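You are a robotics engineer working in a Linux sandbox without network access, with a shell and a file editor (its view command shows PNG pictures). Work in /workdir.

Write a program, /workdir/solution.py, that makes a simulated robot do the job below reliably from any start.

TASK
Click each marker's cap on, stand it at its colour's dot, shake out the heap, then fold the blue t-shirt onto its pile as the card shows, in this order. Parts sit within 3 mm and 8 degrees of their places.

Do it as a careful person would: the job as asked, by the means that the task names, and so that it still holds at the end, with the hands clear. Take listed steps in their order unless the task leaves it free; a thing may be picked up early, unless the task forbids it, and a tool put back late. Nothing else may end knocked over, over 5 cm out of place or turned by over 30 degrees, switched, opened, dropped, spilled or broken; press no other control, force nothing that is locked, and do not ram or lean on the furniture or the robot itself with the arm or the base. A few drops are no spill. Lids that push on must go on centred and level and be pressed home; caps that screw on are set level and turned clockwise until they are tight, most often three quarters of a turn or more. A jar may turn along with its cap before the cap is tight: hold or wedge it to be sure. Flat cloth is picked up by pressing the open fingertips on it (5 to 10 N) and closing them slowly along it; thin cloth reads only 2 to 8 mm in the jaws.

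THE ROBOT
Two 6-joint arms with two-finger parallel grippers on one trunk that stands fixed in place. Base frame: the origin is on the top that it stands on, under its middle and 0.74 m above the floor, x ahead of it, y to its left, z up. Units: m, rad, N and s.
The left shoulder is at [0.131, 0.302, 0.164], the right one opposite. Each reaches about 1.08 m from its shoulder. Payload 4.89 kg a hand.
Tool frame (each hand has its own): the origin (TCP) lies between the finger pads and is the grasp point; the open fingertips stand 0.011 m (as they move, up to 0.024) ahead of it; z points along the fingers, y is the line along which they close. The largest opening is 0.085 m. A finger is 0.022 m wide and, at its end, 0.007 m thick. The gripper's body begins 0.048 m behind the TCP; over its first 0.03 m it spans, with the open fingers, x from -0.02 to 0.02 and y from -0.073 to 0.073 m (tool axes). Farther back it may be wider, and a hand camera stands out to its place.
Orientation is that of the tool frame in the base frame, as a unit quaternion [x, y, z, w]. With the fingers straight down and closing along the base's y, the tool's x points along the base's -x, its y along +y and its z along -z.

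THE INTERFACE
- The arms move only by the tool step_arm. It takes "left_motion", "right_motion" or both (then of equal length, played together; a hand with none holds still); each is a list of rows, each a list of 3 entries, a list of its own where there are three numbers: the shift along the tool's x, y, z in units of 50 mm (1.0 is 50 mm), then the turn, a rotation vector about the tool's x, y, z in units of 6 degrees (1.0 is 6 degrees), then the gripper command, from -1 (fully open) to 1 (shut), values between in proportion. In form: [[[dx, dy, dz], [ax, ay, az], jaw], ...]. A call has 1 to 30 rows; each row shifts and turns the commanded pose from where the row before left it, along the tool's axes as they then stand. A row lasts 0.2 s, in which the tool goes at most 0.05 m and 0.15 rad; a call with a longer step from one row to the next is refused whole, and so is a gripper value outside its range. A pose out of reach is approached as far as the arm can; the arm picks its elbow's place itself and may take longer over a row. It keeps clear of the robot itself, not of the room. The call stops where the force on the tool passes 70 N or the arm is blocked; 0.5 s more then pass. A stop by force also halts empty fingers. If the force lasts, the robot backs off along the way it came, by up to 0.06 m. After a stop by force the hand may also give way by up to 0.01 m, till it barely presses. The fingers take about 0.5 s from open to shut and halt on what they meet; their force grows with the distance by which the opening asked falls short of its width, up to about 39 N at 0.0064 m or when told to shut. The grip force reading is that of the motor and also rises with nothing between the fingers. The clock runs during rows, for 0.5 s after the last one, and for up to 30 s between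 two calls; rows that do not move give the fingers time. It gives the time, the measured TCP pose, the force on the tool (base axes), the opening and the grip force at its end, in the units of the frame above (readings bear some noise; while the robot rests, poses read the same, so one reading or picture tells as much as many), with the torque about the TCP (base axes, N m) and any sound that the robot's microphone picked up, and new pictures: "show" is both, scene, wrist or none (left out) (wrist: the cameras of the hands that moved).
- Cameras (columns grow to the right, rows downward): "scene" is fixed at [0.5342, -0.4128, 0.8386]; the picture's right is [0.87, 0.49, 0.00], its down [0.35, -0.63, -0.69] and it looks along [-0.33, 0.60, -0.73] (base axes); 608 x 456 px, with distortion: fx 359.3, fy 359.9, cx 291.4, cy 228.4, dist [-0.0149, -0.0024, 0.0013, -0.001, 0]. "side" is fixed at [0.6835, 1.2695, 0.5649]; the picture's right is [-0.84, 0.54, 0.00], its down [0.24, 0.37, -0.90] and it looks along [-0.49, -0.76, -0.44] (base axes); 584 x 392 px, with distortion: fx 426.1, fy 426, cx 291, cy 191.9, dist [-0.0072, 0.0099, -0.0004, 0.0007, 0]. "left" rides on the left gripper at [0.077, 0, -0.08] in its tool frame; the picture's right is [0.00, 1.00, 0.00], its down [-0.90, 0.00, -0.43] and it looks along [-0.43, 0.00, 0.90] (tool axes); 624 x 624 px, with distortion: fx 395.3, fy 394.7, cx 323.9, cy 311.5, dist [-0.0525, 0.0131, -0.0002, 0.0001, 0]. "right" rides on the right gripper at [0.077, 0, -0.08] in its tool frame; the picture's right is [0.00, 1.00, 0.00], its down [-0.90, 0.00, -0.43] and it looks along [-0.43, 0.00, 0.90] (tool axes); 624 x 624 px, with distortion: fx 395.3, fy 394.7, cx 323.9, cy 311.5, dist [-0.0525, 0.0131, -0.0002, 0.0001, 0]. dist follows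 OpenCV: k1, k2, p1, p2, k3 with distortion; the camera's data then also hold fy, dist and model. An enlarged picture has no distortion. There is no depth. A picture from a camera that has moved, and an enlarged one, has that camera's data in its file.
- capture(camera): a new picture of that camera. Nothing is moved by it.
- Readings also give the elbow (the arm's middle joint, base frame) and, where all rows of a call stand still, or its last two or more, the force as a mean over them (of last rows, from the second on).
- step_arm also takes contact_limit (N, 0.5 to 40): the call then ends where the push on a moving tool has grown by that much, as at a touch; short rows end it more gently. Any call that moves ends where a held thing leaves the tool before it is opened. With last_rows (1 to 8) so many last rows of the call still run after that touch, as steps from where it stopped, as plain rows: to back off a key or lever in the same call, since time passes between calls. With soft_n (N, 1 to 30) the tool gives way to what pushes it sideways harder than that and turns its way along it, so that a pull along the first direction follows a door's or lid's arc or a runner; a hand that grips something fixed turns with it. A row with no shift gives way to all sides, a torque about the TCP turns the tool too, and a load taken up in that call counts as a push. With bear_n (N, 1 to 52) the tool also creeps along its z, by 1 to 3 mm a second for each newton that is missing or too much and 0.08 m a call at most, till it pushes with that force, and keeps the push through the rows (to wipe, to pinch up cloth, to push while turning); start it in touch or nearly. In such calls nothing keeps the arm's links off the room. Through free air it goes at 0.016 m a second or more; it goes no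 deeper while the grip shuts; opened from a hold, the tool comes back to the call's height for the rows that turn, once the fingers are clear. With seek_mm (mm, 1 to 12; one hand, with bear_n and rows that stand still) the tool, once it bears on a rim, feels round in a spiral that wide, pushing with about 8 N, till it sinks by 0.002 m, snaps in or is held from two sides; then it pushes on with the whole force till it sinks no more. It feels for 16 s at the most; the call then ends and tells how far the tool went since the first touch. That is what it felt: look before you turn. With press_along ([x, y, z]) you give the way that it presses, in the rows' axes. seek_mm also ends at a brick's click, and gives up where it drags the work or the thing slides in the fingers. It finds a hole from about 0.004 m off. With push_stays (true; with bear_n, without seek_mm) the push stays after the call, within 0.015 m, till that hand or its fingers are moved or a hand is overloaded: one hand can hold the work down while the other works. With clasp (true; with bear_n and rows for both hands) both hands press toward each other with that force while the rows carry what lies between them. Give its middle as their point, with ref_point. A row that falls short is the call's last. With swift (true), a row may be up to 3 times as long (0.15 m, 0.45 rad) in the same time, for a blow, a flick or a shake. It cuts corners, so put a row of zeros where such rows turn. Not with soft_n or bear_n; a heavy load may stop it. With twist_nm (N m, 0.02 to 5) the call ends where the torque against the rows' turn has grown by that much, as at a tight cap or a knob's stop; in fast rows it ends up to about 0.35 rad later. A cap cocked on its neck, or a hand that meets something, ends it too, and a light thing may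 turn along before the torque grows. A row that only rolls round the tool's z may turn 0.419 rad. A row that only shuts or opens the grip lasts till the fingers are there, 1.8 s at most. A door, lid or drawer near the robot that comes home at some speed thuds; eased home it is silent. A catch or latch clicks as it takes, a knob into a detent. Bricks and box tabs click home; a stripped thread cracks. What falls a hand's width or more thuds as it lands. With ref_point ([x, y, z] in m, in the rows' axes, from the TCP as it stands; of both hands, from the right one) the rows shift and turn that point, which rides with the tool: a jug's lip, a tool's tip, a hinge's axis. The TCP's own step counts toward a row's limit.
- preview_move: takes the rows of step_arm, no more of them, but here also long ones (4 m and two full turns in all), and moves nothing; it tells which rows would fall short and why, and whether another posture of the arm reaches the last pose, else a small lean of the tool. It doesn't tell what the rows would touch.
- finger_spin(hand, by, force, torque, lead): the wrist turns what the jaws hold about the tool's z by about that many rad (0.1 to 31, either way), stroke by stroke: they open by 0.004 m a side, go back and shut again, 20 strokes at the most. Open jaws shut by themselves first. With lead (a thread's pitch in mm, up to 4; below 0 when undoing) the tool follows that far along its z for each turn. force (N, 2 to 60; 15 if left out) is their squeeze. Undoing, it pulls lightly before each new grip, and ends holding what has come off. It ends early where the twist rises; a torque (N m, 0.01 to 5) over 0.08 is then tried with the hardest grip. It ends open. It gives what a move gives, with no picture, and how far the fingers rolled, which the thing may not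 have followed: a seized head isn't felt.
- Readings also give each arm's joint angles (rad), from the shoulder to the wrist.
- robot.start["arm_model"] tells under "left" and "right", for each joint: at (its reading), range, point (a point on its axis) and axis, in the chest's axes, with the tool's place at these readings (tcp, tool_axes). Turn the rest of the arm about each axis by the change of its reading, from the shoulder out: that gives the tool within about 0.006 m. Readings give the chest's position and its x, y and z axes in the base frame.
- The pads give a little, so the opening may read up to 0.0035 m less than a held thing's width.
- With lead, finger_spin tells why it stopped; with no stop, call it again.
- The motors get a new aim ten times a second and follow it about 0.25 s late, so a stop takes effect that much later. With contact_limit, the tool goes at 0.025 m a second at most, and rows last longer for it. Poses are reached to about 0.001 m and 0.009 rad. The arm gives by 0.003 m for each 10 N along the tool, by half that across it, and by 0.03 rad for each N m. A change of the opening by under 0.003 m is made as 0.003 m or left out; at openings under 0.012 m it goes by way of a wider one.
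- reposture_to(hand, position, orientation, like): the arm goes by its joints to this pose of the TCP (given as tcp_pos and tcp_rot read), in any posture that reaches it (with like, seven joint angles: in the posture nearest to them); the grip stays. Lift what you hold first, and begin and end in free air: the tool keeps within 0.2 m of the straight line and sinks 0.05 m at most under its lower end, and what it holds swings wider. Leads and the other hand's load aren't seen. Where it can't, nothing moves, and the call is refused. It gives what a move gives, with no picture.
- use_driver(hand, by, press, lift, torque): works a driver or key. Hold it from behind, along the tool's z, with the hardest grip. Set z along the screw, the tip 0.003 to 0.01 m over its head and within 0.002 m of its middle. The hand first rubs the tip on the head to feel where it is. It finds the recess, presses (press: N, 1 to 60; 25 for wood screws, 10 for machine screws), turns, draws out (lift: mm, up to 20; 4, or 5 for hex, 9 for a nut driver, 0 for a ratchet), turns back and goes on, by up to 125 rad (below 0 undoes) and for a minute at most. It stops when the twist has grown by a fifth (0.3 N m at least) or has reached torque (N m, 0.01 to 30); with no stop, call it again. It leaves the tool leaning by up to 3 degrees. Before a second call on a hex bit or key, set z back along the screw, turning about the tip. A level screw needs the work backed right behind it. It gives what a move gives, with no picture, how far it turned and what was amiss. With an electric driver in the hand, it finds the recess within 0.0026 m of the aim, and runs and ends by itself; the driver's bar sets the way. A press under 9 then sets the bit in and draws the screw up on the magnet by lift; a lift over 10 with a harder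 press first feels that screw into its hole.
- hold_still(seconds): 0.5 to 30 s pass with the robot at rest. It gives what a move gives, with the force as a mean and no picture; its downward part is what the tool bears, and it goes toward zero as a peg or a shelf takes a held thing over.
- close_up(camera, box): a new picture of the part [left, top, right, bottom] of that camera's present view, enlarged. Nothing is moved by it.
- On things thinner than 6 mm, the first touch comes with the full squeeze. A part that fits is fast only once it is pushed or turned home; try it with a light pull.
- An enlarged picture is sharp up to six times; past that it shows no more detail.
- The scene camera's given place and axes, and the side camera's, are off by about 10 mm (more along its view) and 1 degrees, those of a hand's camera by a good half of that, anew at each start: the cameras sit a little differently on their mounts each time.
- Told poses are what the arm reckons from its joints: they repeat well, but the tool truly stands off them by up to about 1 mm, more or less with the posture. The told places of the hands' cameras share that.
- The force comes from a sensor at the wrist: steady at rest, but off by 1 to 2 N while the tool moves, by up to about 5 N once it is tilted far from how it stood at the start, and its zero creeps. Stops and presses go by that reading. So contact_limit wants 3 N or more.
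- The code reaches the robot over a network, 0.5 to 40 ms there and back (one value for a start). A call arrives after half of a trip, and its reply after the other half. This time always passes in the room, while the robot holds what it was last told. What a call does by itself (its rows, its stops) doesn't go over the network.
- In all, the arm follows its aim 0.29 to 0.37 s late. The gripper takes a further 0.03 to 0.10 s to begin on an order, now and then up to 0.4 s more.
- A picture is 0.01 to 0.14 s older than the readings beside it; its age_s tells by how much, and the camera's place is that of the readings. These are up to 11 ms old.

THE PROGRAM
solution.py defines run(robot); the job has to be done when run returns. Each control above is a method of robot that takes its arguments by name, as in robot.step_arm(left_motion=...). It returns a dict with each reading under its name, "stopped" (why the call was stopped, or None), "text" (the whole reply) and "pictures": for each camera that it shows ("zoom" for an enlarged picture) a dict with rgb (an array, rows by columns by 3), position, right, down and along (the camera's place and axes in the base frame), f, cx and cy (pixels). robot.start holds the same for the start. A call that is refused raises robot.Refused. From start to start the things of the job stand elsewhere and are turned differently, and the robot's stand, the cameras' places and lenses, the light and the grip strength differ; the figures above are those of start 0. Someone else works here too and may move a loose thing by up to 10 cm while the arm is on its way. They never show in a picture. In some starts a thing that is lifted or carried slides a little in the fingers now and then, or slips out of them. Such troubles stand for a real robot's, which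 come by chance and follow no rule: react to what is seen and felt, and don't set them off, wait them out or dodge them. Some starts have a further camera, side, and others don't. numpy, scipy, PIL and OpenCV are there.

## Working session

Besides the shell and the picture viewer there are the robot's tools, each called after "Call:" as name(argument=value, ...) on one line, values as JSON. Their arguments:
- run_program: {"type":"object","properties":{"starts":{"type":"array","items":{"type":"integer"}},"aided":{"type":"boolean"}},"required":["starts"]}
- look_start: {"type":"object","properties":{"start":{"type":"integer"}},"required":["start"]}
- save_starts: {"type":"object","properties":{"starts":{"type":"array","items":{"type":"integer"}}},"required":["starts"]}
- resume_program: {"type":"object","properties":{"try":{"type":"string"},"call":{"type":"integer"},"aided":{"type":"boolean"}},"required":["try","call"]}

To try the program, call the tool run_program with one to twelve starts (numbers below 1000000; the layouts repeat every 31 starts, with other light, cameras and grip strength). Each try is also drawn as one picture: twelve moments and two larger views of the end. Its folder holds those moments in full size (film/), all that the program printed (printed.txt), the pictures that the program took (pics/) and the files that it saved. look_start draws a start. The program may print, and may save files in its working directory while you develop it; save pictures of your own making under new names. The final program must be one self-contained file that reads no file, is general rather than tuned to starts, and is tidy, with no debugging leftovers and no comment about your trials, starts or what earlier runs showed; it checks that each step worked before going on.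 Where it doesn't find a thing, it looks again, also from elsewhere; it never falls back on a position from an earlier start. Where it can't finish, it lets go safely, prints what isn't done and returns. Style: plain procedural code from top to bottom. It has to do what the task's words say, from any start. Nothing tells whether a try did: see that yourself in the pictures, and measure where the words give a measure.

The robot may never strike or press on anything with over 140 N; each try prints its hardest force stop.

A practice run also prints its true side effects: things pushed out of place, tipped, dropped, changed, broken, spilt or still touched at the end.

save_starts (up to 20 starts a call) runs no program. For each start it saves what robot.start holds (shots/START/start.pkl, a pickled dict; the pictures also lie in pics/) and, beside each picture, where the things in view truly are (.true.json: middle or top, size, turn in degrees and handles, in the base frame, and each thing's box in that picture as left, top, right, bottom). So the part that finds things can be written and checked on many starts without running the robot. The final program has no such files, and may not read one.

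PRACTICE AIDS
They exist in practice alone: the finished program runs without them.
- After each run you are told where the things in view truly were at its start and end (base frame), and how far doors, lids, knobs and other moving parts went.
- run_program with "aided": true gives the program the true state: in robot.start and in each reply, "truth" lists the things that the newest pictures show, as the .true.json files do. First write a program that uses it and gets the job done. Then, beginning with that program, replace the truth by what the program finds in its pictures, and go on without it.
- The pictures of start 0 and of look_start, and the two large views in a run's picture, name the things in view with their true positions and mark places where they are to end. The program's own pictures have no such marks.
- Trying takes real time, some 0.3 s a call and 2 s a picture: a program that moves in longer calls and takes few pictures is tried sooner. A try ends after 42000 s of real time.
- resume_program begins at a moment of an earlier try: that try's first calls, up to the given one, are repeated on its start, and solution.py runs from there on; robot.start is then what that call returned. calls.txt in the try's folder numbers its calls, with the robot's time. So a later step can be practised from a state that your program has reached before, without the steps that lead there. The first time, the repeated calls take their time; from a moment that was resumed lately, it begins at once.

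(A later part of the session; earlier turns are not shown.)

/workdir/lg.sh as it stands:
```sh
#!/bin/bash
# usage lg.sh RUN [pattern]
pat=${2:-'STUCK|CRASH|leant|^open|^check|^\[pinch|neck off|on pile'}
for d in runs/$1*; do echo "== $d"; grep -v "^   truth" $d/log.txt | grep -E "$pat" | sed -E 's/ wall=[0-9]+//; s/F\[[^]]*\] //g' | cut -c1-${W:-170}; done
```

View /workdir/tmp/b.png

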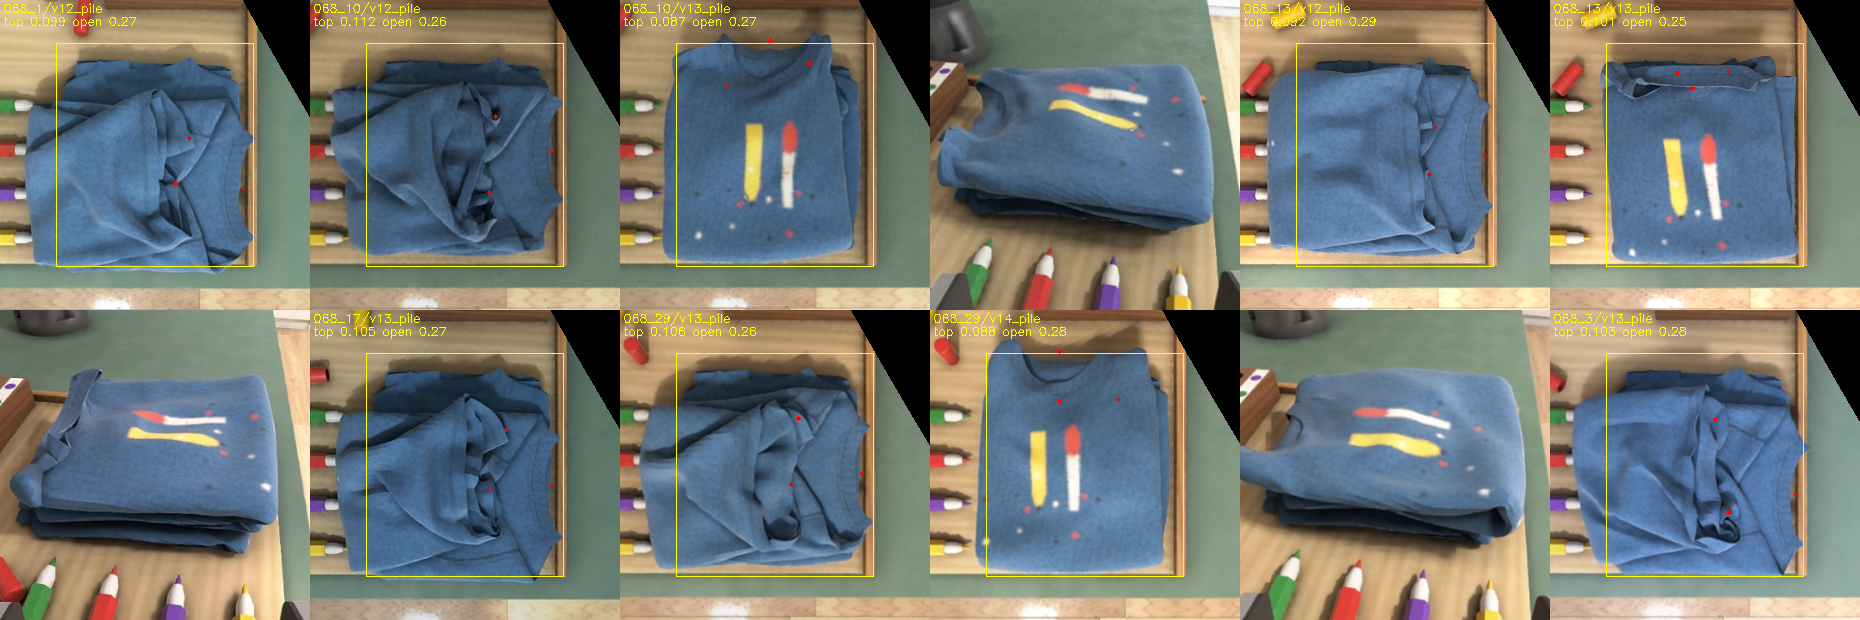

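View /workdir/tmp/a.png

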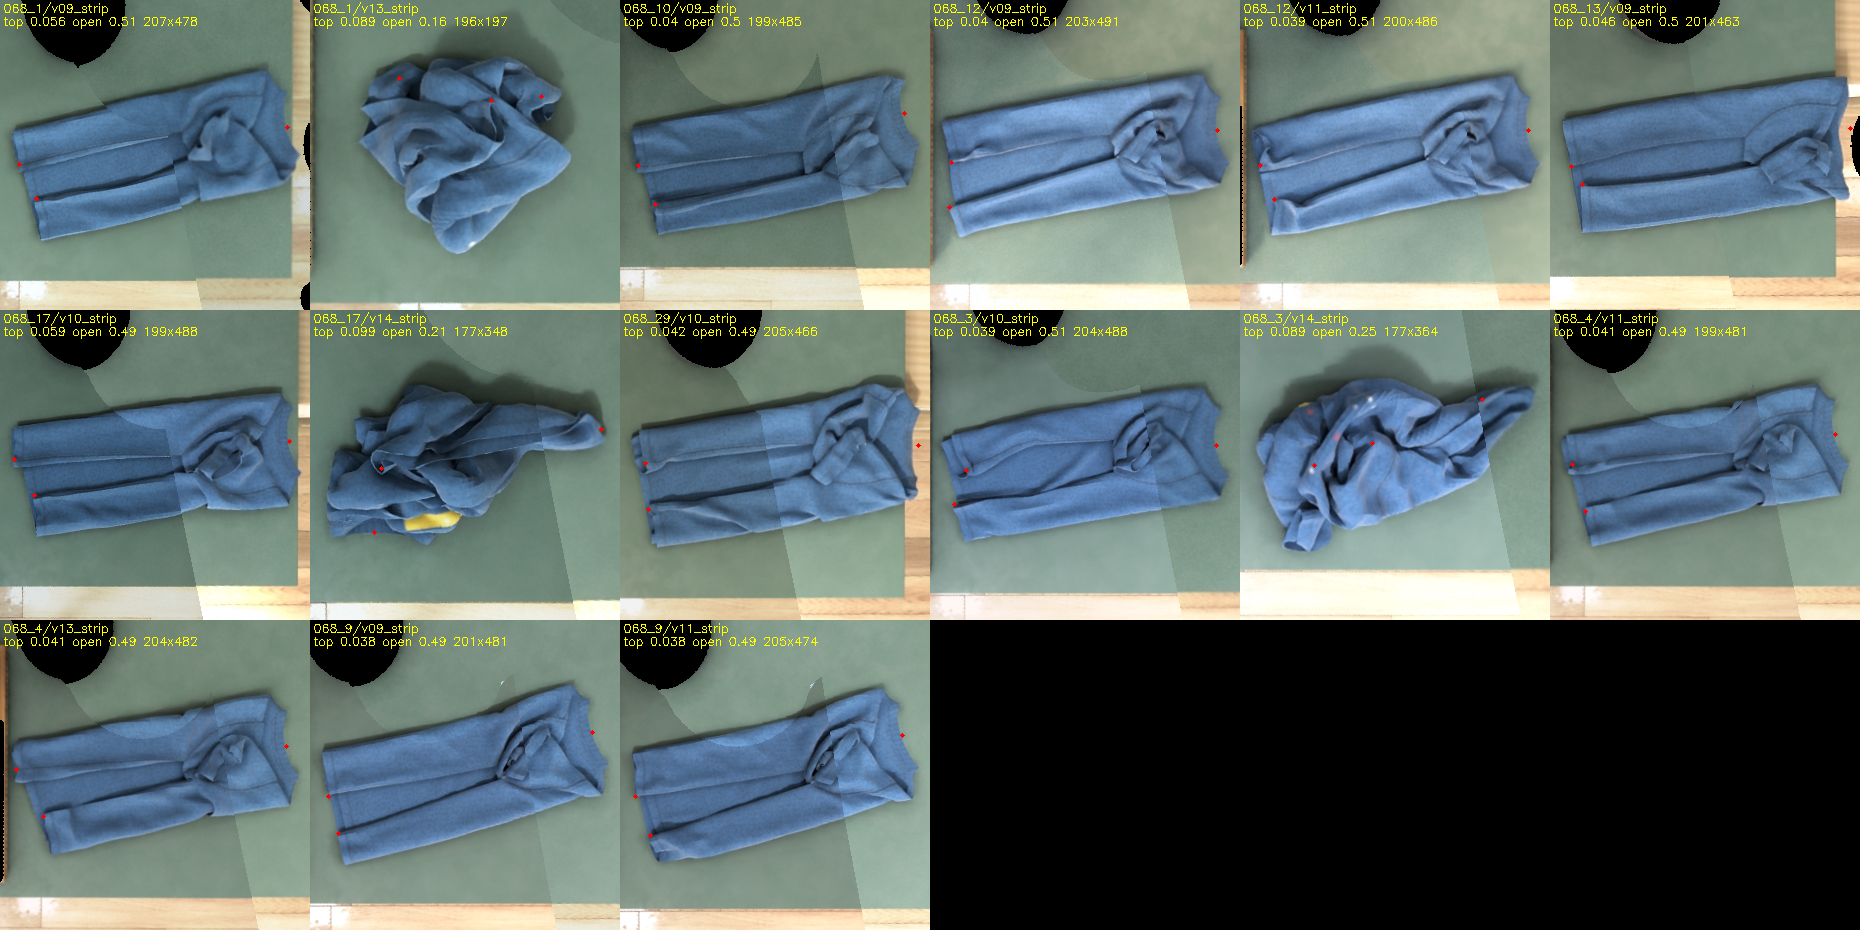

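```bash
cd /workdir; grep -n '"""' src/fold.py src/fold_v1.py src/f?.py src/g?.py src/e?.py src/h1.py | cut -c1-220; sed -n '/^def fold_hem/,/^def check_pile/p' src/shirt_v1.py; cat src/h1.py
```

```text
src/fold.py:12:    """The shirt on the table, seen by both hands' cameras."""
src/fold.py:22:    """The directions up the shirt and to its right."""
src/fold.py:27:    """The spot just inside the shirt's outline on a line through the point, on the side to which the way leads."""
src/fold.py:40:    """The spot just inside the shirt's outline that lies farthest along a way."""
src/fold.py:46:    """How far the shirt hangs down from the left hand."""
src/fold.py:65:    """Draws the shirt taut between the hands beyond the table's front edge, and shakes it. Gives the distance between the hands."""
src/fold.py:77:    """Shakes the shirt from this spot, takes its lowest corner with the right hand, shakes it between both and draws it onto the table."""
src/fold.py:100:    """Where the spread shirt fits best between the board, the left arm's foot and the table's edges."""
src/fold.py:119:    """A spot on the cuff, so far up the shirt, and the way out from it."""
src/fold.py:125:    """Lifts the shirt by the hem corner and the sleeve of this side, shakes it and draws it flat over the table's front edge."""
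src/fold.py:139:    """Folds this side of the shirt, with its sleeve, onto the back."""
src/fold_v1.py:8:    """The shirt on the table, seen by both hands' cameras."""
src/fold_v1.py:18:    """The spot nearest to the point that lies well on the shirt and on the table."""
src/fold_v1.py:24:    """A spot just inside that end of the shirt which lies farthest from a point."""
src/fold_v1.py:30:    """How far the shirt hangs down from the left hand."""
src/fold_v1.py:49:    """Shakes the shirt from this spot, takes its lowest corner with the other hand, shakes it between both and draws it onto the table."""
src/fold_v1.py:78:    """Where the spread shirt fits best between the board, the left arm's foot and the table's edges."""
src/fold_v1.py:95:    """Lifts the shirt by the hem corner and the sleeve of this side, shakes it and draws it flat over the table's front edge."""
src/fold_v1.py:108:    """Folds this side of the shirt, with its sleeve, onto the back."""
src/fold_v1.py:122:    """Draws the strip toward the board by its hem corners and lays the hem on the collar. Gives the shirt's new lie."""
src/fold_v1.py:145:    """Takes the folded shirt by its fold and draws it, face up, onto the pile."""
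src/f1.py:20:    """Spots near the two corners of an end of the strip: the inner one, then the outer one."""
src/f2.py:7:    """Lifts the shirt by the hem corner and the sleeve of this side, shakes it and draws it flat over the table's front edge."""
src/g1.py:22:    """The lie of a strip, put right by the edges that show near its collar."""
src/g2.py:22:    """The lie of a strip, put right by the edges that show near its collar."""
src/e4.py:6:    """Spots near the two corners of an end of the strip."""
src/e6.py:6:    """Spots near the two corners of an end of the strip: the inner one, then the outer one."""
def fold_hem(m, lie):
    """Draws the strip toward the robot by its hem corners, till both hands reach its collar, and folds the hem up to that."""
    up, out = ways(lie)
    sides = {"right": -1, "left": 1}
    closing = {h: unit(s * out - up) for h, s in sides.items()}
    spots = {h: corner_at(m, on_shirt(lie, 0, s * HALF_WIDTH), closing[h], 0.06) - 0.012 * closing[h] for h, s in sides.items()}
    half = np.linalg.norm(spots["left"] - spots["right"]) / 2
    drawn = np.r_[on_shirt((S["table"][1, 0] - 0.105, boxes()[0, 1, 1] + 0.035, 100 * DEG), -CREASE, 0)[:2], 100 * DEG]

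    def tracks(steps):
        return {h: [np.r_[on_shirt(drawn, u, s * half, z), -s * turn] for u, z, turn in steps] for h, s in sides.items()}

    whole = tracks([(0.22, 0.06, 0), (0.06, 0.13, 0), (0.14, 0.21, 18), (0.26, 0.21, 45), (0.37, 0.10, 80), (0.425, 0.025, 90)])
    follow(pinch(m, {h: [spots[h]] + whole[h] for h in HANDS}, closing, 0.03, V["hem layers"])[:4], 0.035)
    views = [glance(h) for h in HANDS]
    keep("dragged", views)  #D
    m = cloth_map(views, 0.003)
    seen, miss = find_collar(m, drawn) if m else (drawn, 1)
    print("dragged", drawn, seen, miss)  #D
    drawn = seen if miss < 0.003 else drawn
    follow(plan(tracks([(0.37, 0.10, 35), (0.425, 0.025, 45)])), 0.03)
    release(0.04)
    S["tag"] = "half"  #D
    m = inspect(0.01)
    edge = [(u, s * (HALF_WIDTH + 0.005)) for u in np.arange(0.25, 0.44, 0.01) for s in (1, -1)] + [(CREASE, w) for w in np.arange(-0.08, 0.081, 0.01)]
    return m, checked(m, drawn, np.array(edge), "the hem's fold")


def put_on_pile(m, lie):
    """Lifts the folded shirt by its inner edge, turns it and lays it face up on the pile."""
    find_pile()
    out, pile, length = ways(lie)[1], S["pile"], in_shirt(lie, m["points"])[0].max() - CREASE
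    print("length", length)  #D
    if not 0.22 < length < 0.285:
        raise Stuck("the folded shirt has the wrong length")
    spots = {h: edge_at(m, on_shirt(lie, CREASE + u, -HALF_WIDTH), -out, 0.014) for h, u in (("left", 0.175), ("right", 0.025))}
    span, turn, tracks = np.linalg.norm(spots["left"] - spots["right"]), (pile[2] - lie[2]) / DEG, {}
    for (hand, spot), s in zip(spots.items(), (1, 0)):
        turning = np.r_[on_shirt(pile, -0.08, 0.19, 0.32) + (s - 0.5) * span * flat((lie[2] + pile[2]) / 2), turn / 2]
        laying = [np.r_[on_shirt(pile, 0.027 - length / 2 + s * span, w, PILE[2] + z), turn] for w, z in [(-0.145, 0.26), (-0.145, 0.205), (-0.08, 0.18), (0.005, 0.105), (0.087, 0.022)]]
        tracks[hand] = [spot + 0.002 * Z, at(spot + 0.07 * out, 0.14), at(spot + 0.10 * out, 0.3), turning] + stroked(laying, 0.02 * ways(pile)[1])
    legs = pinch(m, tracks, {h: -out for h in HANDS}, 0.046, 8)
    follow(legs[:4], 0.035)
    lay(legs[4:], 0.025)
    m = inspect_pile(0.062)
    u, w = in_shirt(pile, m["points"])
    print("on pile", np.array([u.min(), u.max(), w.min(), w.max()]), print_area(m) * 1e4)  #D
    oblique()  #D
    if np.abs(u).max() > PILE_HALF[0] + 0.02 or np.abs(w).max() > PILE_HALF[1] + 0.02 or print_area(m) < 0.0004:
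        raise Stuck("the shirt doesn't lie neatly on the pile")


def fold_shirt():
    find_pile()
    m, lie = lay_open()
    for side in (-1, 1):
        m, lie = fold_side(m, lie, side)
    put_on_pile(*fold_hem(m, lie))


VARS = {67: dict(mode="end", hem=0.455, sweep=1, width=0.06, depth=0.02), 68: dict(mode="side", hem=0.435, sweep=1, width=0.046, depth=0.014)}
_take = take


def take(hands, width):
    if not V.get("closing"):
        return _take(hands, width)
    call("step_arm", **{h + "_motion": [[[0, 0, 0], [0, 0, 0], jaw_of(width)]] * 3 for h in hands}, bear_n=10)
    film("on", hands)
    widths = np.r_[width, np.linspace(width, 0.015, 6), 0, 0]
    rows = {}
    for h in hands:
        R, out = pose(h)[1], V["closing"][h]
        steps = -np.diff(np.maximum(widths, 0.008))[1:]
        roll = (0.006 / 0.024 - 0.006 / width) / len(steps)
        axis = R.T @ np.cross(Z, out)
        rows[h + "_motion"] = [[(R.T @ -out * s / 2 / 0.05 * V["sweep"]).tolist(), (axis * roll / (6 * DEG)).tolist(), jaw_of(w)] for s, w in zip(steps, widths[1:])] + [[[0, 0, 0], [0, 0, 0], 1.0]]
    call("step_arm", **rows, bear_n=10)
    film("took", hands)
    S["jaw"] |= {h: 1.0 for h in hands}


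def finish_hem(target):
    drawn = np.array([0.45, -0.073, 1.78])
    half = np.linalg.norm(tip_of("left") - tip_of("right")) / 2
    follow(plan({h: [np.r_[on_shirt(drawn, u, s * half, z), -s * turn] for u, z, turn in [(target - 0.055, 0.10, 35), (target, 0.025, 45)]] for h, s in {"right": -1, "left": 1}.items()}), 0.03)
    release(0.04)
    S["tag"] = "half"
    return inspect(0.01), drawn


def hem_on_pile(target):
    drawn = np.r_[on_shirt((*(S["pile"][:2] + [0, 0.083]), 92 * DEG), -0.486, 0)[:2], 92 * DEG]
    half = np.linalg.norm(tip_of("left") - tip_of("right")) / 2 if _LOG else 0.07

    def tracks(steps):
        return {h: [np.r_[on_shirt(drawn, u, s * half, z), -s * turn] for u, z, turn in steps] for h, s in {"right": -1, "left": 1}.items()}

    if not _LOG:
        d = _pickle.load(open("/workdir/runs/066_start13/v09_dragged.pkl", "rb"))
        for h, (p, R) in d["poses"].items():
            S["robot"].r[h + "_tcp_pos"], S["robot"].r[h + "_tcp_rot"] = (p + S["shift"] - d["shift"]).tolist(), Rot.from_matrix(R).as_quat().tolist()
            S["robot"].r[h + "_gripper_width"], S["jaw"][h] = 0.005, 1.0
        S["last"] = S["robot"].r
    follow(plan(tracks([(0.30, 0.12, -45), (0.02, 0.13, -45)])), 0.035)
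    truth("drawn")
    follow(plan(tracks([(0.13, 0.235, 18), (0.26, 0.24, 45)])), 0.035)
    views = [glance(h, False) for h in HANDS]
    keep("dragged", views)
    if _LOG:
        print("neck off", in_shirt(drawn, TRUTH[0]["neck"]))
        drawn[:2] += (np.array(TRUTH[0]["neck"]) - on_shirt(drawn, NECK, 0))[:2]
    follow(plan(tracks([(target - 0.055, 0.15, 35), (target, 0.075, 45)])), 0.03)
    release(0.04)
    S["tag"] = "pile"
    return inspect_pile(0.062), drawn


def by_end(m, lie):
    up, out = ways(lie)
    pile, length = S["pile"], 0.25
    spots = {h: on_shirt(lie, 0.48 - V["depth"], s * 0.07, 0.05) for h, s in (("left", -1), ("right", 1))}
    span, turn, tracks = np.linalg.norm(spots["left"] - spots["right"]), (pile[2] - math.pi - lie[2]) / DEG, {}
    print("spots", spots, span, turn, length)
    hang = length - 0.03
    for (hand, spot), s in zip(spots.items(), (1, -1)):
        turning = np.r_[on_shirt(pile, -0.08, -0.05, 0.36) + s * span / 2 * flat(lie[2] + (90 + turn / 2) * DEG), turn / 2]
        laying = [np.r_[on_shirt(pile, a, s * span / 2, PILE[2] + z), turn] for a, z in [(-0.14, hang + 0.05), (-0.14, hang + 0.005), (-0.075, hang - 0.025), (0.015, 0.12), (length / 2 - 0.028, 0.022)]]
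        tracks[hand] = [spot + 0.002 * Z, at(spot - 0.08 * up, 0.19), at(spot - 0.16 * up, 0.35), turning] + stroked(laying, 0.025 * ways(pile)[0])
    V["closing"] = {h: up for h in HANDS}
    legs = pinch(m, tracks, V["closing"], V["width"], 8)
    follow(legs[:1], 0.035)
    film("lift", HANDS)
    truth("lift")
    follow(legs[1:4], 0.035)
    film("hang", HANDS)
    truth("hang")
    lay(legs[4:], 0.025)


def by_side(m, lie):
    out, pile, length = ways(lie)[1], S["pile"], in_shirt(lie, m["points"])[0].max() - CREASE
    spots = {h: edge_at(m, on_shirt(lie, CREASE + u, -HALF_WIDTH), -out, V["depth"]) for h, u in (("left", 0.175), ("right", 0.025))}
    span, turn, tracks = np.linalg.norm(spots["left"] - spots["right"]), (pile[2] - lie[2]) / DEG, {}
    for (hand, spot), s in zip(spots.items(), (1, 0)):
        turning = np.r_[on_shirt(pile, -0.08, 0.19, 0.32) + (s - 0.5) * span * flat((lie[2] + pile[2]) / 2), turn / 2]
        laying = [np.r_[on_shirt(pile, 0.027 - length / 2 + s * span, w, PILE[2] + z), turn] for w, z in [(-0.135, 0.26), (-0.135, 0.19), (-0.075, 0.165), (0.005, 0.10), (0.08, 0.022)]]
        tracks[hand] = [spot + 0.002 * Z, at(spot + 0.07 * out, 0.14), at(spot + 0.10 * out, 0.3), turning] + stroked(laying, 0.02 * ways(pile)[1])
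    V["closing"] = {h: -out for h in HANDS}
    legs = pinch(m, tracks, V["closing"], V["width"], 8)
    follow(legs[:1], 0.035)
    film("lift", HANDS)
    follow(legs[1:4], 0.035)
    film("hang", HANDS)
    truth("hang")
    lay(legs[4:], 0.025)


def run(robot):
    global V
    begin(robot)
    V = VARS[RUN]
    def job():
        if _LOG:
            resume_setup("066_start13/v09_dragged.pkl")
        else:
            quick_setup(); pretend_slid(); S["tag"] = "half"
        S["pile"] = vec(0.35, 0.081, math.pi) + S["shift"]
        m, lie = {"end": hem_on_pile, "side": finish_hem}[V["mode"]](V["hem"])
        {"end": by_end, "side": by_side}[V["mode"]](m, lie)
        m = inspect_pile(0.062)
        u, w = in_shirt(S["pile"], m["points"])
        print("on pile", np.array([u.min(), u.max(), w.min(), w.max()]), print_area(m) * 1e4)
        oblique()
    guarded(job)
```

```bash
cd /workdir; sed -n '/^def take/,/^def release/p;/^def pinch/,/^def release/p' src/cloth_v4.py; ONLY=half,pile W=6 python all.py 066; ls runs/066_start1
```

```text
def take(hands, width):
    """Presses the open fingertips on the cloth under them and closes them along it."""
    for widths in ([width] * 3, [(width + 0.015) / 2, 0.015, 0, 0]):
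        call("step_arm", **{h + "_motion": [[[0, 0, 0], [0, 0, 0], jaw_of(w)] for w in widths] for h in hands}, bear_n=10)
        film("took", FILM & set(hands))  #D
    S["jaw"] |= {h: 1.0 for h in hands}


def pinch(m, tracks, closing=None, width=0.024, layers=2):
def pinch(m, tracks, closing=None, width=0.024, layers=2):
    """Pinches so many layers at the cloth's edge, at the first point of each hand's track, and farther in if it gets too few. The hand leans
    """Pinches so many layers at the cloth's edge, at the first point of each hand's track, and farther in if it gets too few. The hand leans
    so that its outer finger reaches the table while the inner one presses on the stack. Gives the legs that are planned from there on."""
    so that its outer finger reaches the table while the inner one presses on the stack. Gives the legs that are planned from there on."""
    closing = closing or {h: -inward(m, t[0]) for h, t in tracks.items()}
    closing = closing or {h: -inward(m, t[0]) for h, t in tracks.items()}
    hover, down, *legs = plan({h: [t[0] + 0.07 * Z] + t for h, t in tracks.items()}, closing, (layers - 2) * 0.001 / width)
    hover, down, *legs = plan({h: [t[0] + 0.07 * Z] + t for h, t in tracks.items()}, closing, (layers - 2) * 0.001 / width)
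    approach({h: (p, R, width) for h, (p, R) in hover[0].items()})
    approach({h: (p, R, width) for h, (p, R) in hover[0].items()})
    hands = list(tracks)
    hands = list(tracks)
    for farther in (0, 0.004, 0.009):
    for farther in (0, 0.004, 0.009):
        poses = {h: (down[-1][h][0] + farther * inward(m, tracks[h][0]), down[-1][h][1]) for h in hands}
        poses = {h: (down[-1][h][0] + farther * inward(m, tracks[h][0]), down[-1][h][1]) for h in hands}
        go(*({h: (p + above / R[2, 2] * R[:, 2], R, width + farther) for h, (p, R) in poses.items()} | {"step": step} for above, step in [(0.025, 0.035), (0.011, 0.008)]))
        go(*({h: (p + above / R[2, 2] * R[:, 2], R, width + farther) for h, (p, R) in poses.items()} | {"step": step} for above, step in [(0.025, 0.035), (0.011, 0.008)]))
        take(hands, width + farther)
        take(hands, width + farther)
        say("pinch " + " ".join(f"{h[0]}{lean_of(h).round()}" for h in tracks) + f" cost {S['plan cost']:.0f}")  #D
        say("pinch " + " ".join(f"{h[0]}{lean_of(h).round()}" for h in tracks) + f" cost {S['plan cost']:.0f}")  #D
        hands = [h for h in hands if opening(h) < (layers - 1.2) * LAYER]
        hands = [h for h in hands if opening(h) < (layers - 1.2) * LAYER]
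        if not hands:
        if not hands:
            return legs
            return legs
    raise Stuck("the fingers didn't get hold of the shirt")
    raise Stuck("the fingers didn't get hold of the shirt")




def shake(hands, size, n):
def shake(hands, size, n):
    now = {h: pose(h) for h in hands}
    now = {h: pose(h) for h in hands}
    follow([[{h: (p - Z * down, R) for h, (p, R) in now.items()} for down in [size, 0] * n + [0, 0]]], step=0.14, swift=True)
    follow([[{h: (p - Z * down, R) for h, (p, R) in now.items()} for down in [size, 0] * n + [0, 0]]], step=0.14, swift=True)




def lookout(hand, target, distance, headings, other=None, tilts=(8, 18, 28, 40, 55, 70)):
def lookout(hand, target, distance, headings, other=None, tilts=(8, 18, 28, 40, 55, 70)):
    """The steepest pose with room from which the hand's camera sees the target."""
    """The steepest pose with room from which the hand's camera sees the target."""
    for tilt, heading in itertools.product(tilts, headings):
    for tilt, heading in itertools.product(tilts, headings):
        p, R = aim(target, tool(heading, tilt), distance)
        p, R = aim(target, tool(heading, tilt), distance)
        if room(hand, p, R, other) > 0.015:
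        if room(hand, p, R, other) > 0.015:
            return p, R, OPEN
            return p, R, OPEN
    raise Stuck("there is no room to look at the shirt")
    raise Stuck("there is no room to look at the shirt")
calls.txt
film.png
log.txt
printed.txt
solution.py
v01_bare.pkl
v02_heap.pkl
v03_hang.pkl
v04_tail.pkl
v05_diag.pkl
v06_flat.pkl
```

View /workdir/tmp/a.png

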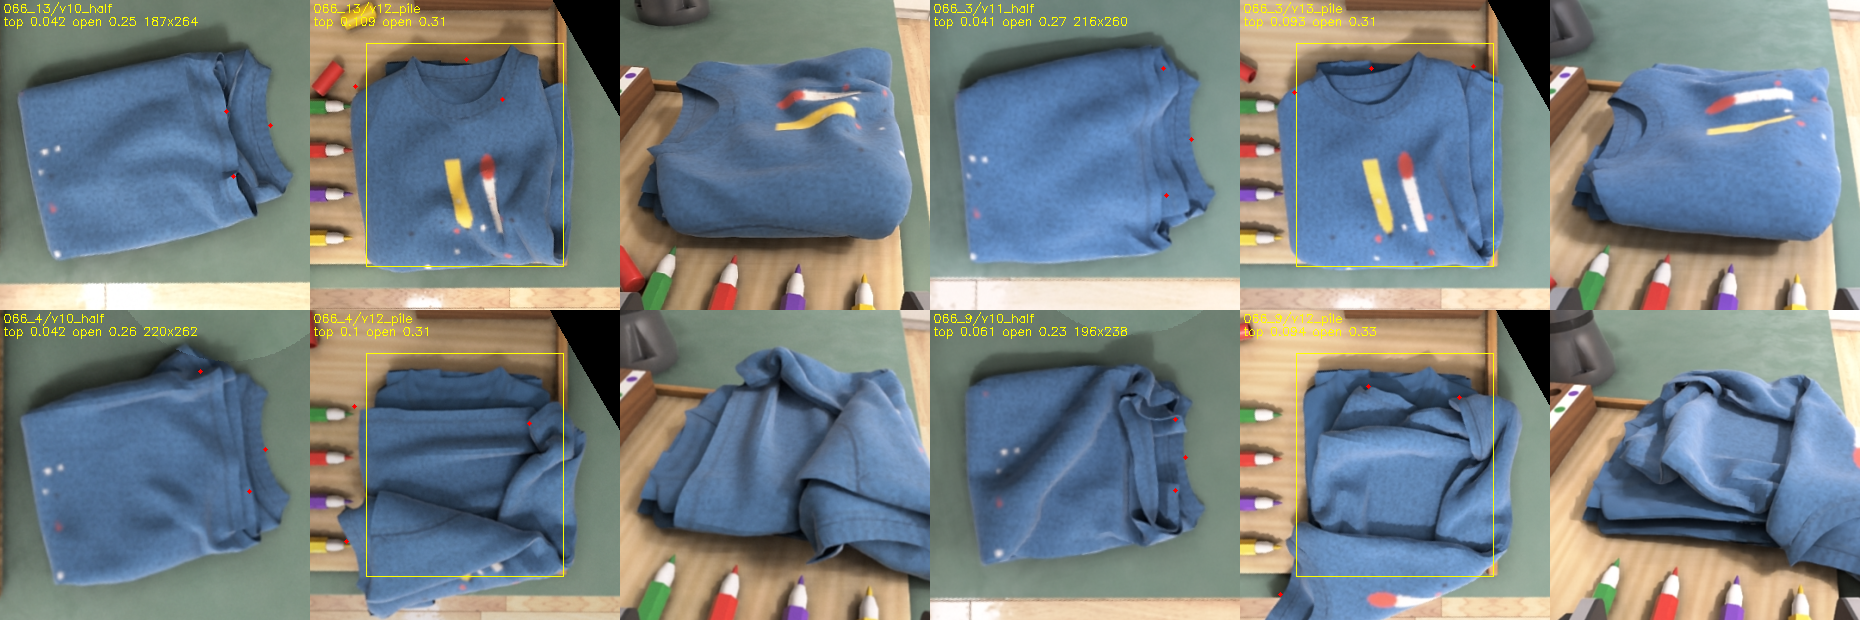

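```bash
cd /workdir; ONLY=flat W=6 python all.py 068; grep "##" runs/068_start20/log.txt | tail -4 | cut -c1-420; grep "##" runs/068_start14/log.txt | tail -3 | cut -c1-420; cat runs/068_start*/log.txt | grep "##" | sed -E 's/[0-9.-]+/N/g' | cut -c1-130 | sort | uniq -c | sort -rn | head -20; ./lg.sh 066 '^\[pinch|STUCK' | grep -A8 -E "start(13|3|4|9)$" | cut -c1-140 | head -5; for s in 13 3 4 9; do ./lg.sh 066_start$s '^\[pinch|STUCK|dragged' | tail -7; done
```

```text
   ## step_arm right hand out of reach, approached as far as the arm can: row 3 (row 3: the arm would meet the robot's body; short by 0.005 m and 0.052 rad) [[0.006, 0.626, 0.064, 0.885, -0.245, 0.388, 0.076], [0.138, 0.319, 0.071, 0.772, -0.61, -0.12, -0.129]]
   ## step_arm right hand out of reach, approached as far as the arm can: row 2 (row 2: the arm would meet the robot's body; short by 0.005 m and 0.052 rad) [[0.009, 0.624, 0.067, 0.886, -0.247, 0.385, 0.077], [0.139, 0.319, 0.074, 0.778, -0.601, -0.13, -0.132]]
   ## step_arm right hand out of reach, approached as far as the arm can: row 5 (row 5: the arm would meet the other arm; short by 0.023 m and 0.0 rad) [[0.26, 0.566, 0.176, 0.828, -0.511, 0.192, 0.125], [0.378, 0.267, 0.199, 0.749, -0.663, 0.004, 0.005]]
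      2    ## step_arm right hand out of reach, approached as far as the arm can: row N (row N: the arm would meet the robot's body; short
      1    ## step_arm right hand out of reach, approached as far as the arm can: row N (row N: the arm would meet the other arm; short by
== runs/066_start13
[pinch l[273.  -0.] cost 1] t=49.5 | l [-0.063, 0.831, -0.012] w0.0061 | r [0.419, -0.16, 0.28] w0.0853
[pinch r[18.  0.] cost 1] t=94.8 | l [0.234, 0.687, 0.136] w0.0032 | r [0.452, 0.351, 0.026] w0.0043
[pinch r[275. -15.] l[239.  -0.] cost 12] t=151.1 | l [0.414, 0.622, 0.026] w0.0023 | r [0.342, 0.313, 0.027] w0.0023
[pinch r[275.  -0.] l[289.  45.] cost 22] t=190.0 | l [0.063, 0.567, 0.026] w0.0017 | r [0.169, 0.249, 0.026] w0.0023
[pinch r[275. -15.] l[239.  -0.] cost 12] t=151.1 | l [0.414, 0.622, 0.026] w0.0023 | r [0.342, 0.313, 0.027] w0.0023
[pinch r[275.  -0.] l[289.  45.] cost 22] t=190.0 | l [0.063, 0.567, 0.026] w0.0017 | r [0.169, 0.249, 0.026] w0.0023
[pinch r[95. -0.] l[60. -0.] cost 1] t=222.4 | l [0.508, 0.618, 0.026] w0.0023 | r [0.497, 0.277, 0.026] w0.0017
[pinch l[231.  15.] r[141.   0.] cost 3] t=261.0 | l [0.416, 0.263, 0.028] w0.0043 | r [0.276, 0.252, 0.027] w0.0052
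[dragged] t=265.9 | l [0.474, 0.186, 0.232] w0.0032 | r [0.344, 0.16, 0.23] w0.0049
dragged [ 0.455 -0.084  1.745] [ 0.45  -0.073  1.78 ] 0.0018668788426663275
[pinch l[102.  15.] r[281. -15.] cost 5] t=310.6 | l [0.291, 0.309, 0.031] w0.0064 | r [0.321, 0.164, 0.03] w0.0055
[pinch r[101.  15.] l[66. -0.] cost 1] t=210.4 | l [0.559, 0.693, 0.026] w0.0020 | r [0.557, 0.385, 0.028] w0.0020
[pinch l[242.  15.] r[152.  -0.] cost 18] t=244.8 | l [0.497, 0.357, 0.027] w0.0029 | r [0.339, 0.306, 0.027] w0.0017
[pinch l[242.  15.] r[152.   0.] cost 18] t=254.1 | l [0.497, 0.357, 0.027] w0.0029 | r [0.339, 0.309, 0.027] w0.0052
[dragged] t=258.4 | l [0.538, 0.336, 0.233] w0.0023 | r [0.377, 0.309, 0.228] w0.0043
dragged [0.506 0.067 1.745] [0.507 0.073 1.745] 0.002451579552143812
[pinch l[ 95. -15.] r[275. -15.] cost 10] t=298.5 | l [0.341, 0.47, 0.03] w0.0049 | r [0.374, 0.332, 0.033] w0.0067
[pinch l[ 95. -15.] r[275. -15.] cost 10] t=308.2 | l [0.344, 0.47, 0.031] w0.0075 | r [0.373, 0.332, 0.033] w0.0064
[pinch r[96. 15.] l[241.  -0.] cost 33] t=132.6 | l [0.422, 0.704, 0.026] w0.0020 | r [0.36, 0.386, 0.028] w0.0020
[pinch r[159.  45.] l[335.  30.] cost 94] t=173.2 | l [0.031, 0.658, 0.028] w0.0017 | r [0.175, 0.365, 0.027] w0.0054
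[pinch r[101.  15.] l[65.  0.] cost 4] t=205.5 | l [0.508, 0.744, 0.027] w0.0054 | r [0.49, 0.414, 0.028] w0.0020
[pinch l[241.  15.] r[131.  16.] cost 41] t=241.0 | l [0.43, 0.392, 0.028] w0.0044 | r [0.28, 0.365, 0.029] w0.0068
[dragged] t=246.3 | l [0.481, 0.385, 0.232] w0.0041 | r [0.338, 0.361, 0.227] w0.0031
dragged [0.455 0.116 1.745] [0.447 0.119 1.815] 0.0019678010836673963
[pinch l[164.  38.] r[283. -15.] cost 52] t=288.5 | l [0.251, 0.496, 0.029] w0.0088 | r [0.301, 0.362, 0.031] w0.0068
[pinch r[117.  30.] l[262. -15.] cost 48] t=108.2 | l [0.395, 0.712, 0.028] w0.0015 | r [0.336, 0.396, 0.028] w0.0025
[pinch r[119.  30.] l[354.  45.] cost 75] t=146.0 | l [0.043, 0.659, 0.026] w0.0015 | r [0.172, 0.358, 0.027] w0.0021
[pinch r[98. 15.] l[243.  -0.] cost 6] t=171.8 | l [0.509, 0.743, 0.026] w0.0021 | r [0.498, 0.409, 0.028] w0.0021
[pinch l[234.  15.] r[125.  17.] cost 41] t=208.2 | l [0.427, 0.386, 0.029] w0.0029 | r [0.279, 0.366, 0.029] w0.0065
[dragged] t=212.5 | l [0.487, 0.388, 0.233] w0.0025 | r [0.333, 0.363, 0.228] w0.0036
dragged [0.456 0.117 1.745] [0.434 0.126 1.71 ] 0.0019235216488237973
[pinch l[135.  25.] r[115.  27.] cost 38] t=248.5 | l [0.291, 0.538, 0.033] w0.0084 | r [0.304, 0.393, 0.031] w0.0055
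```

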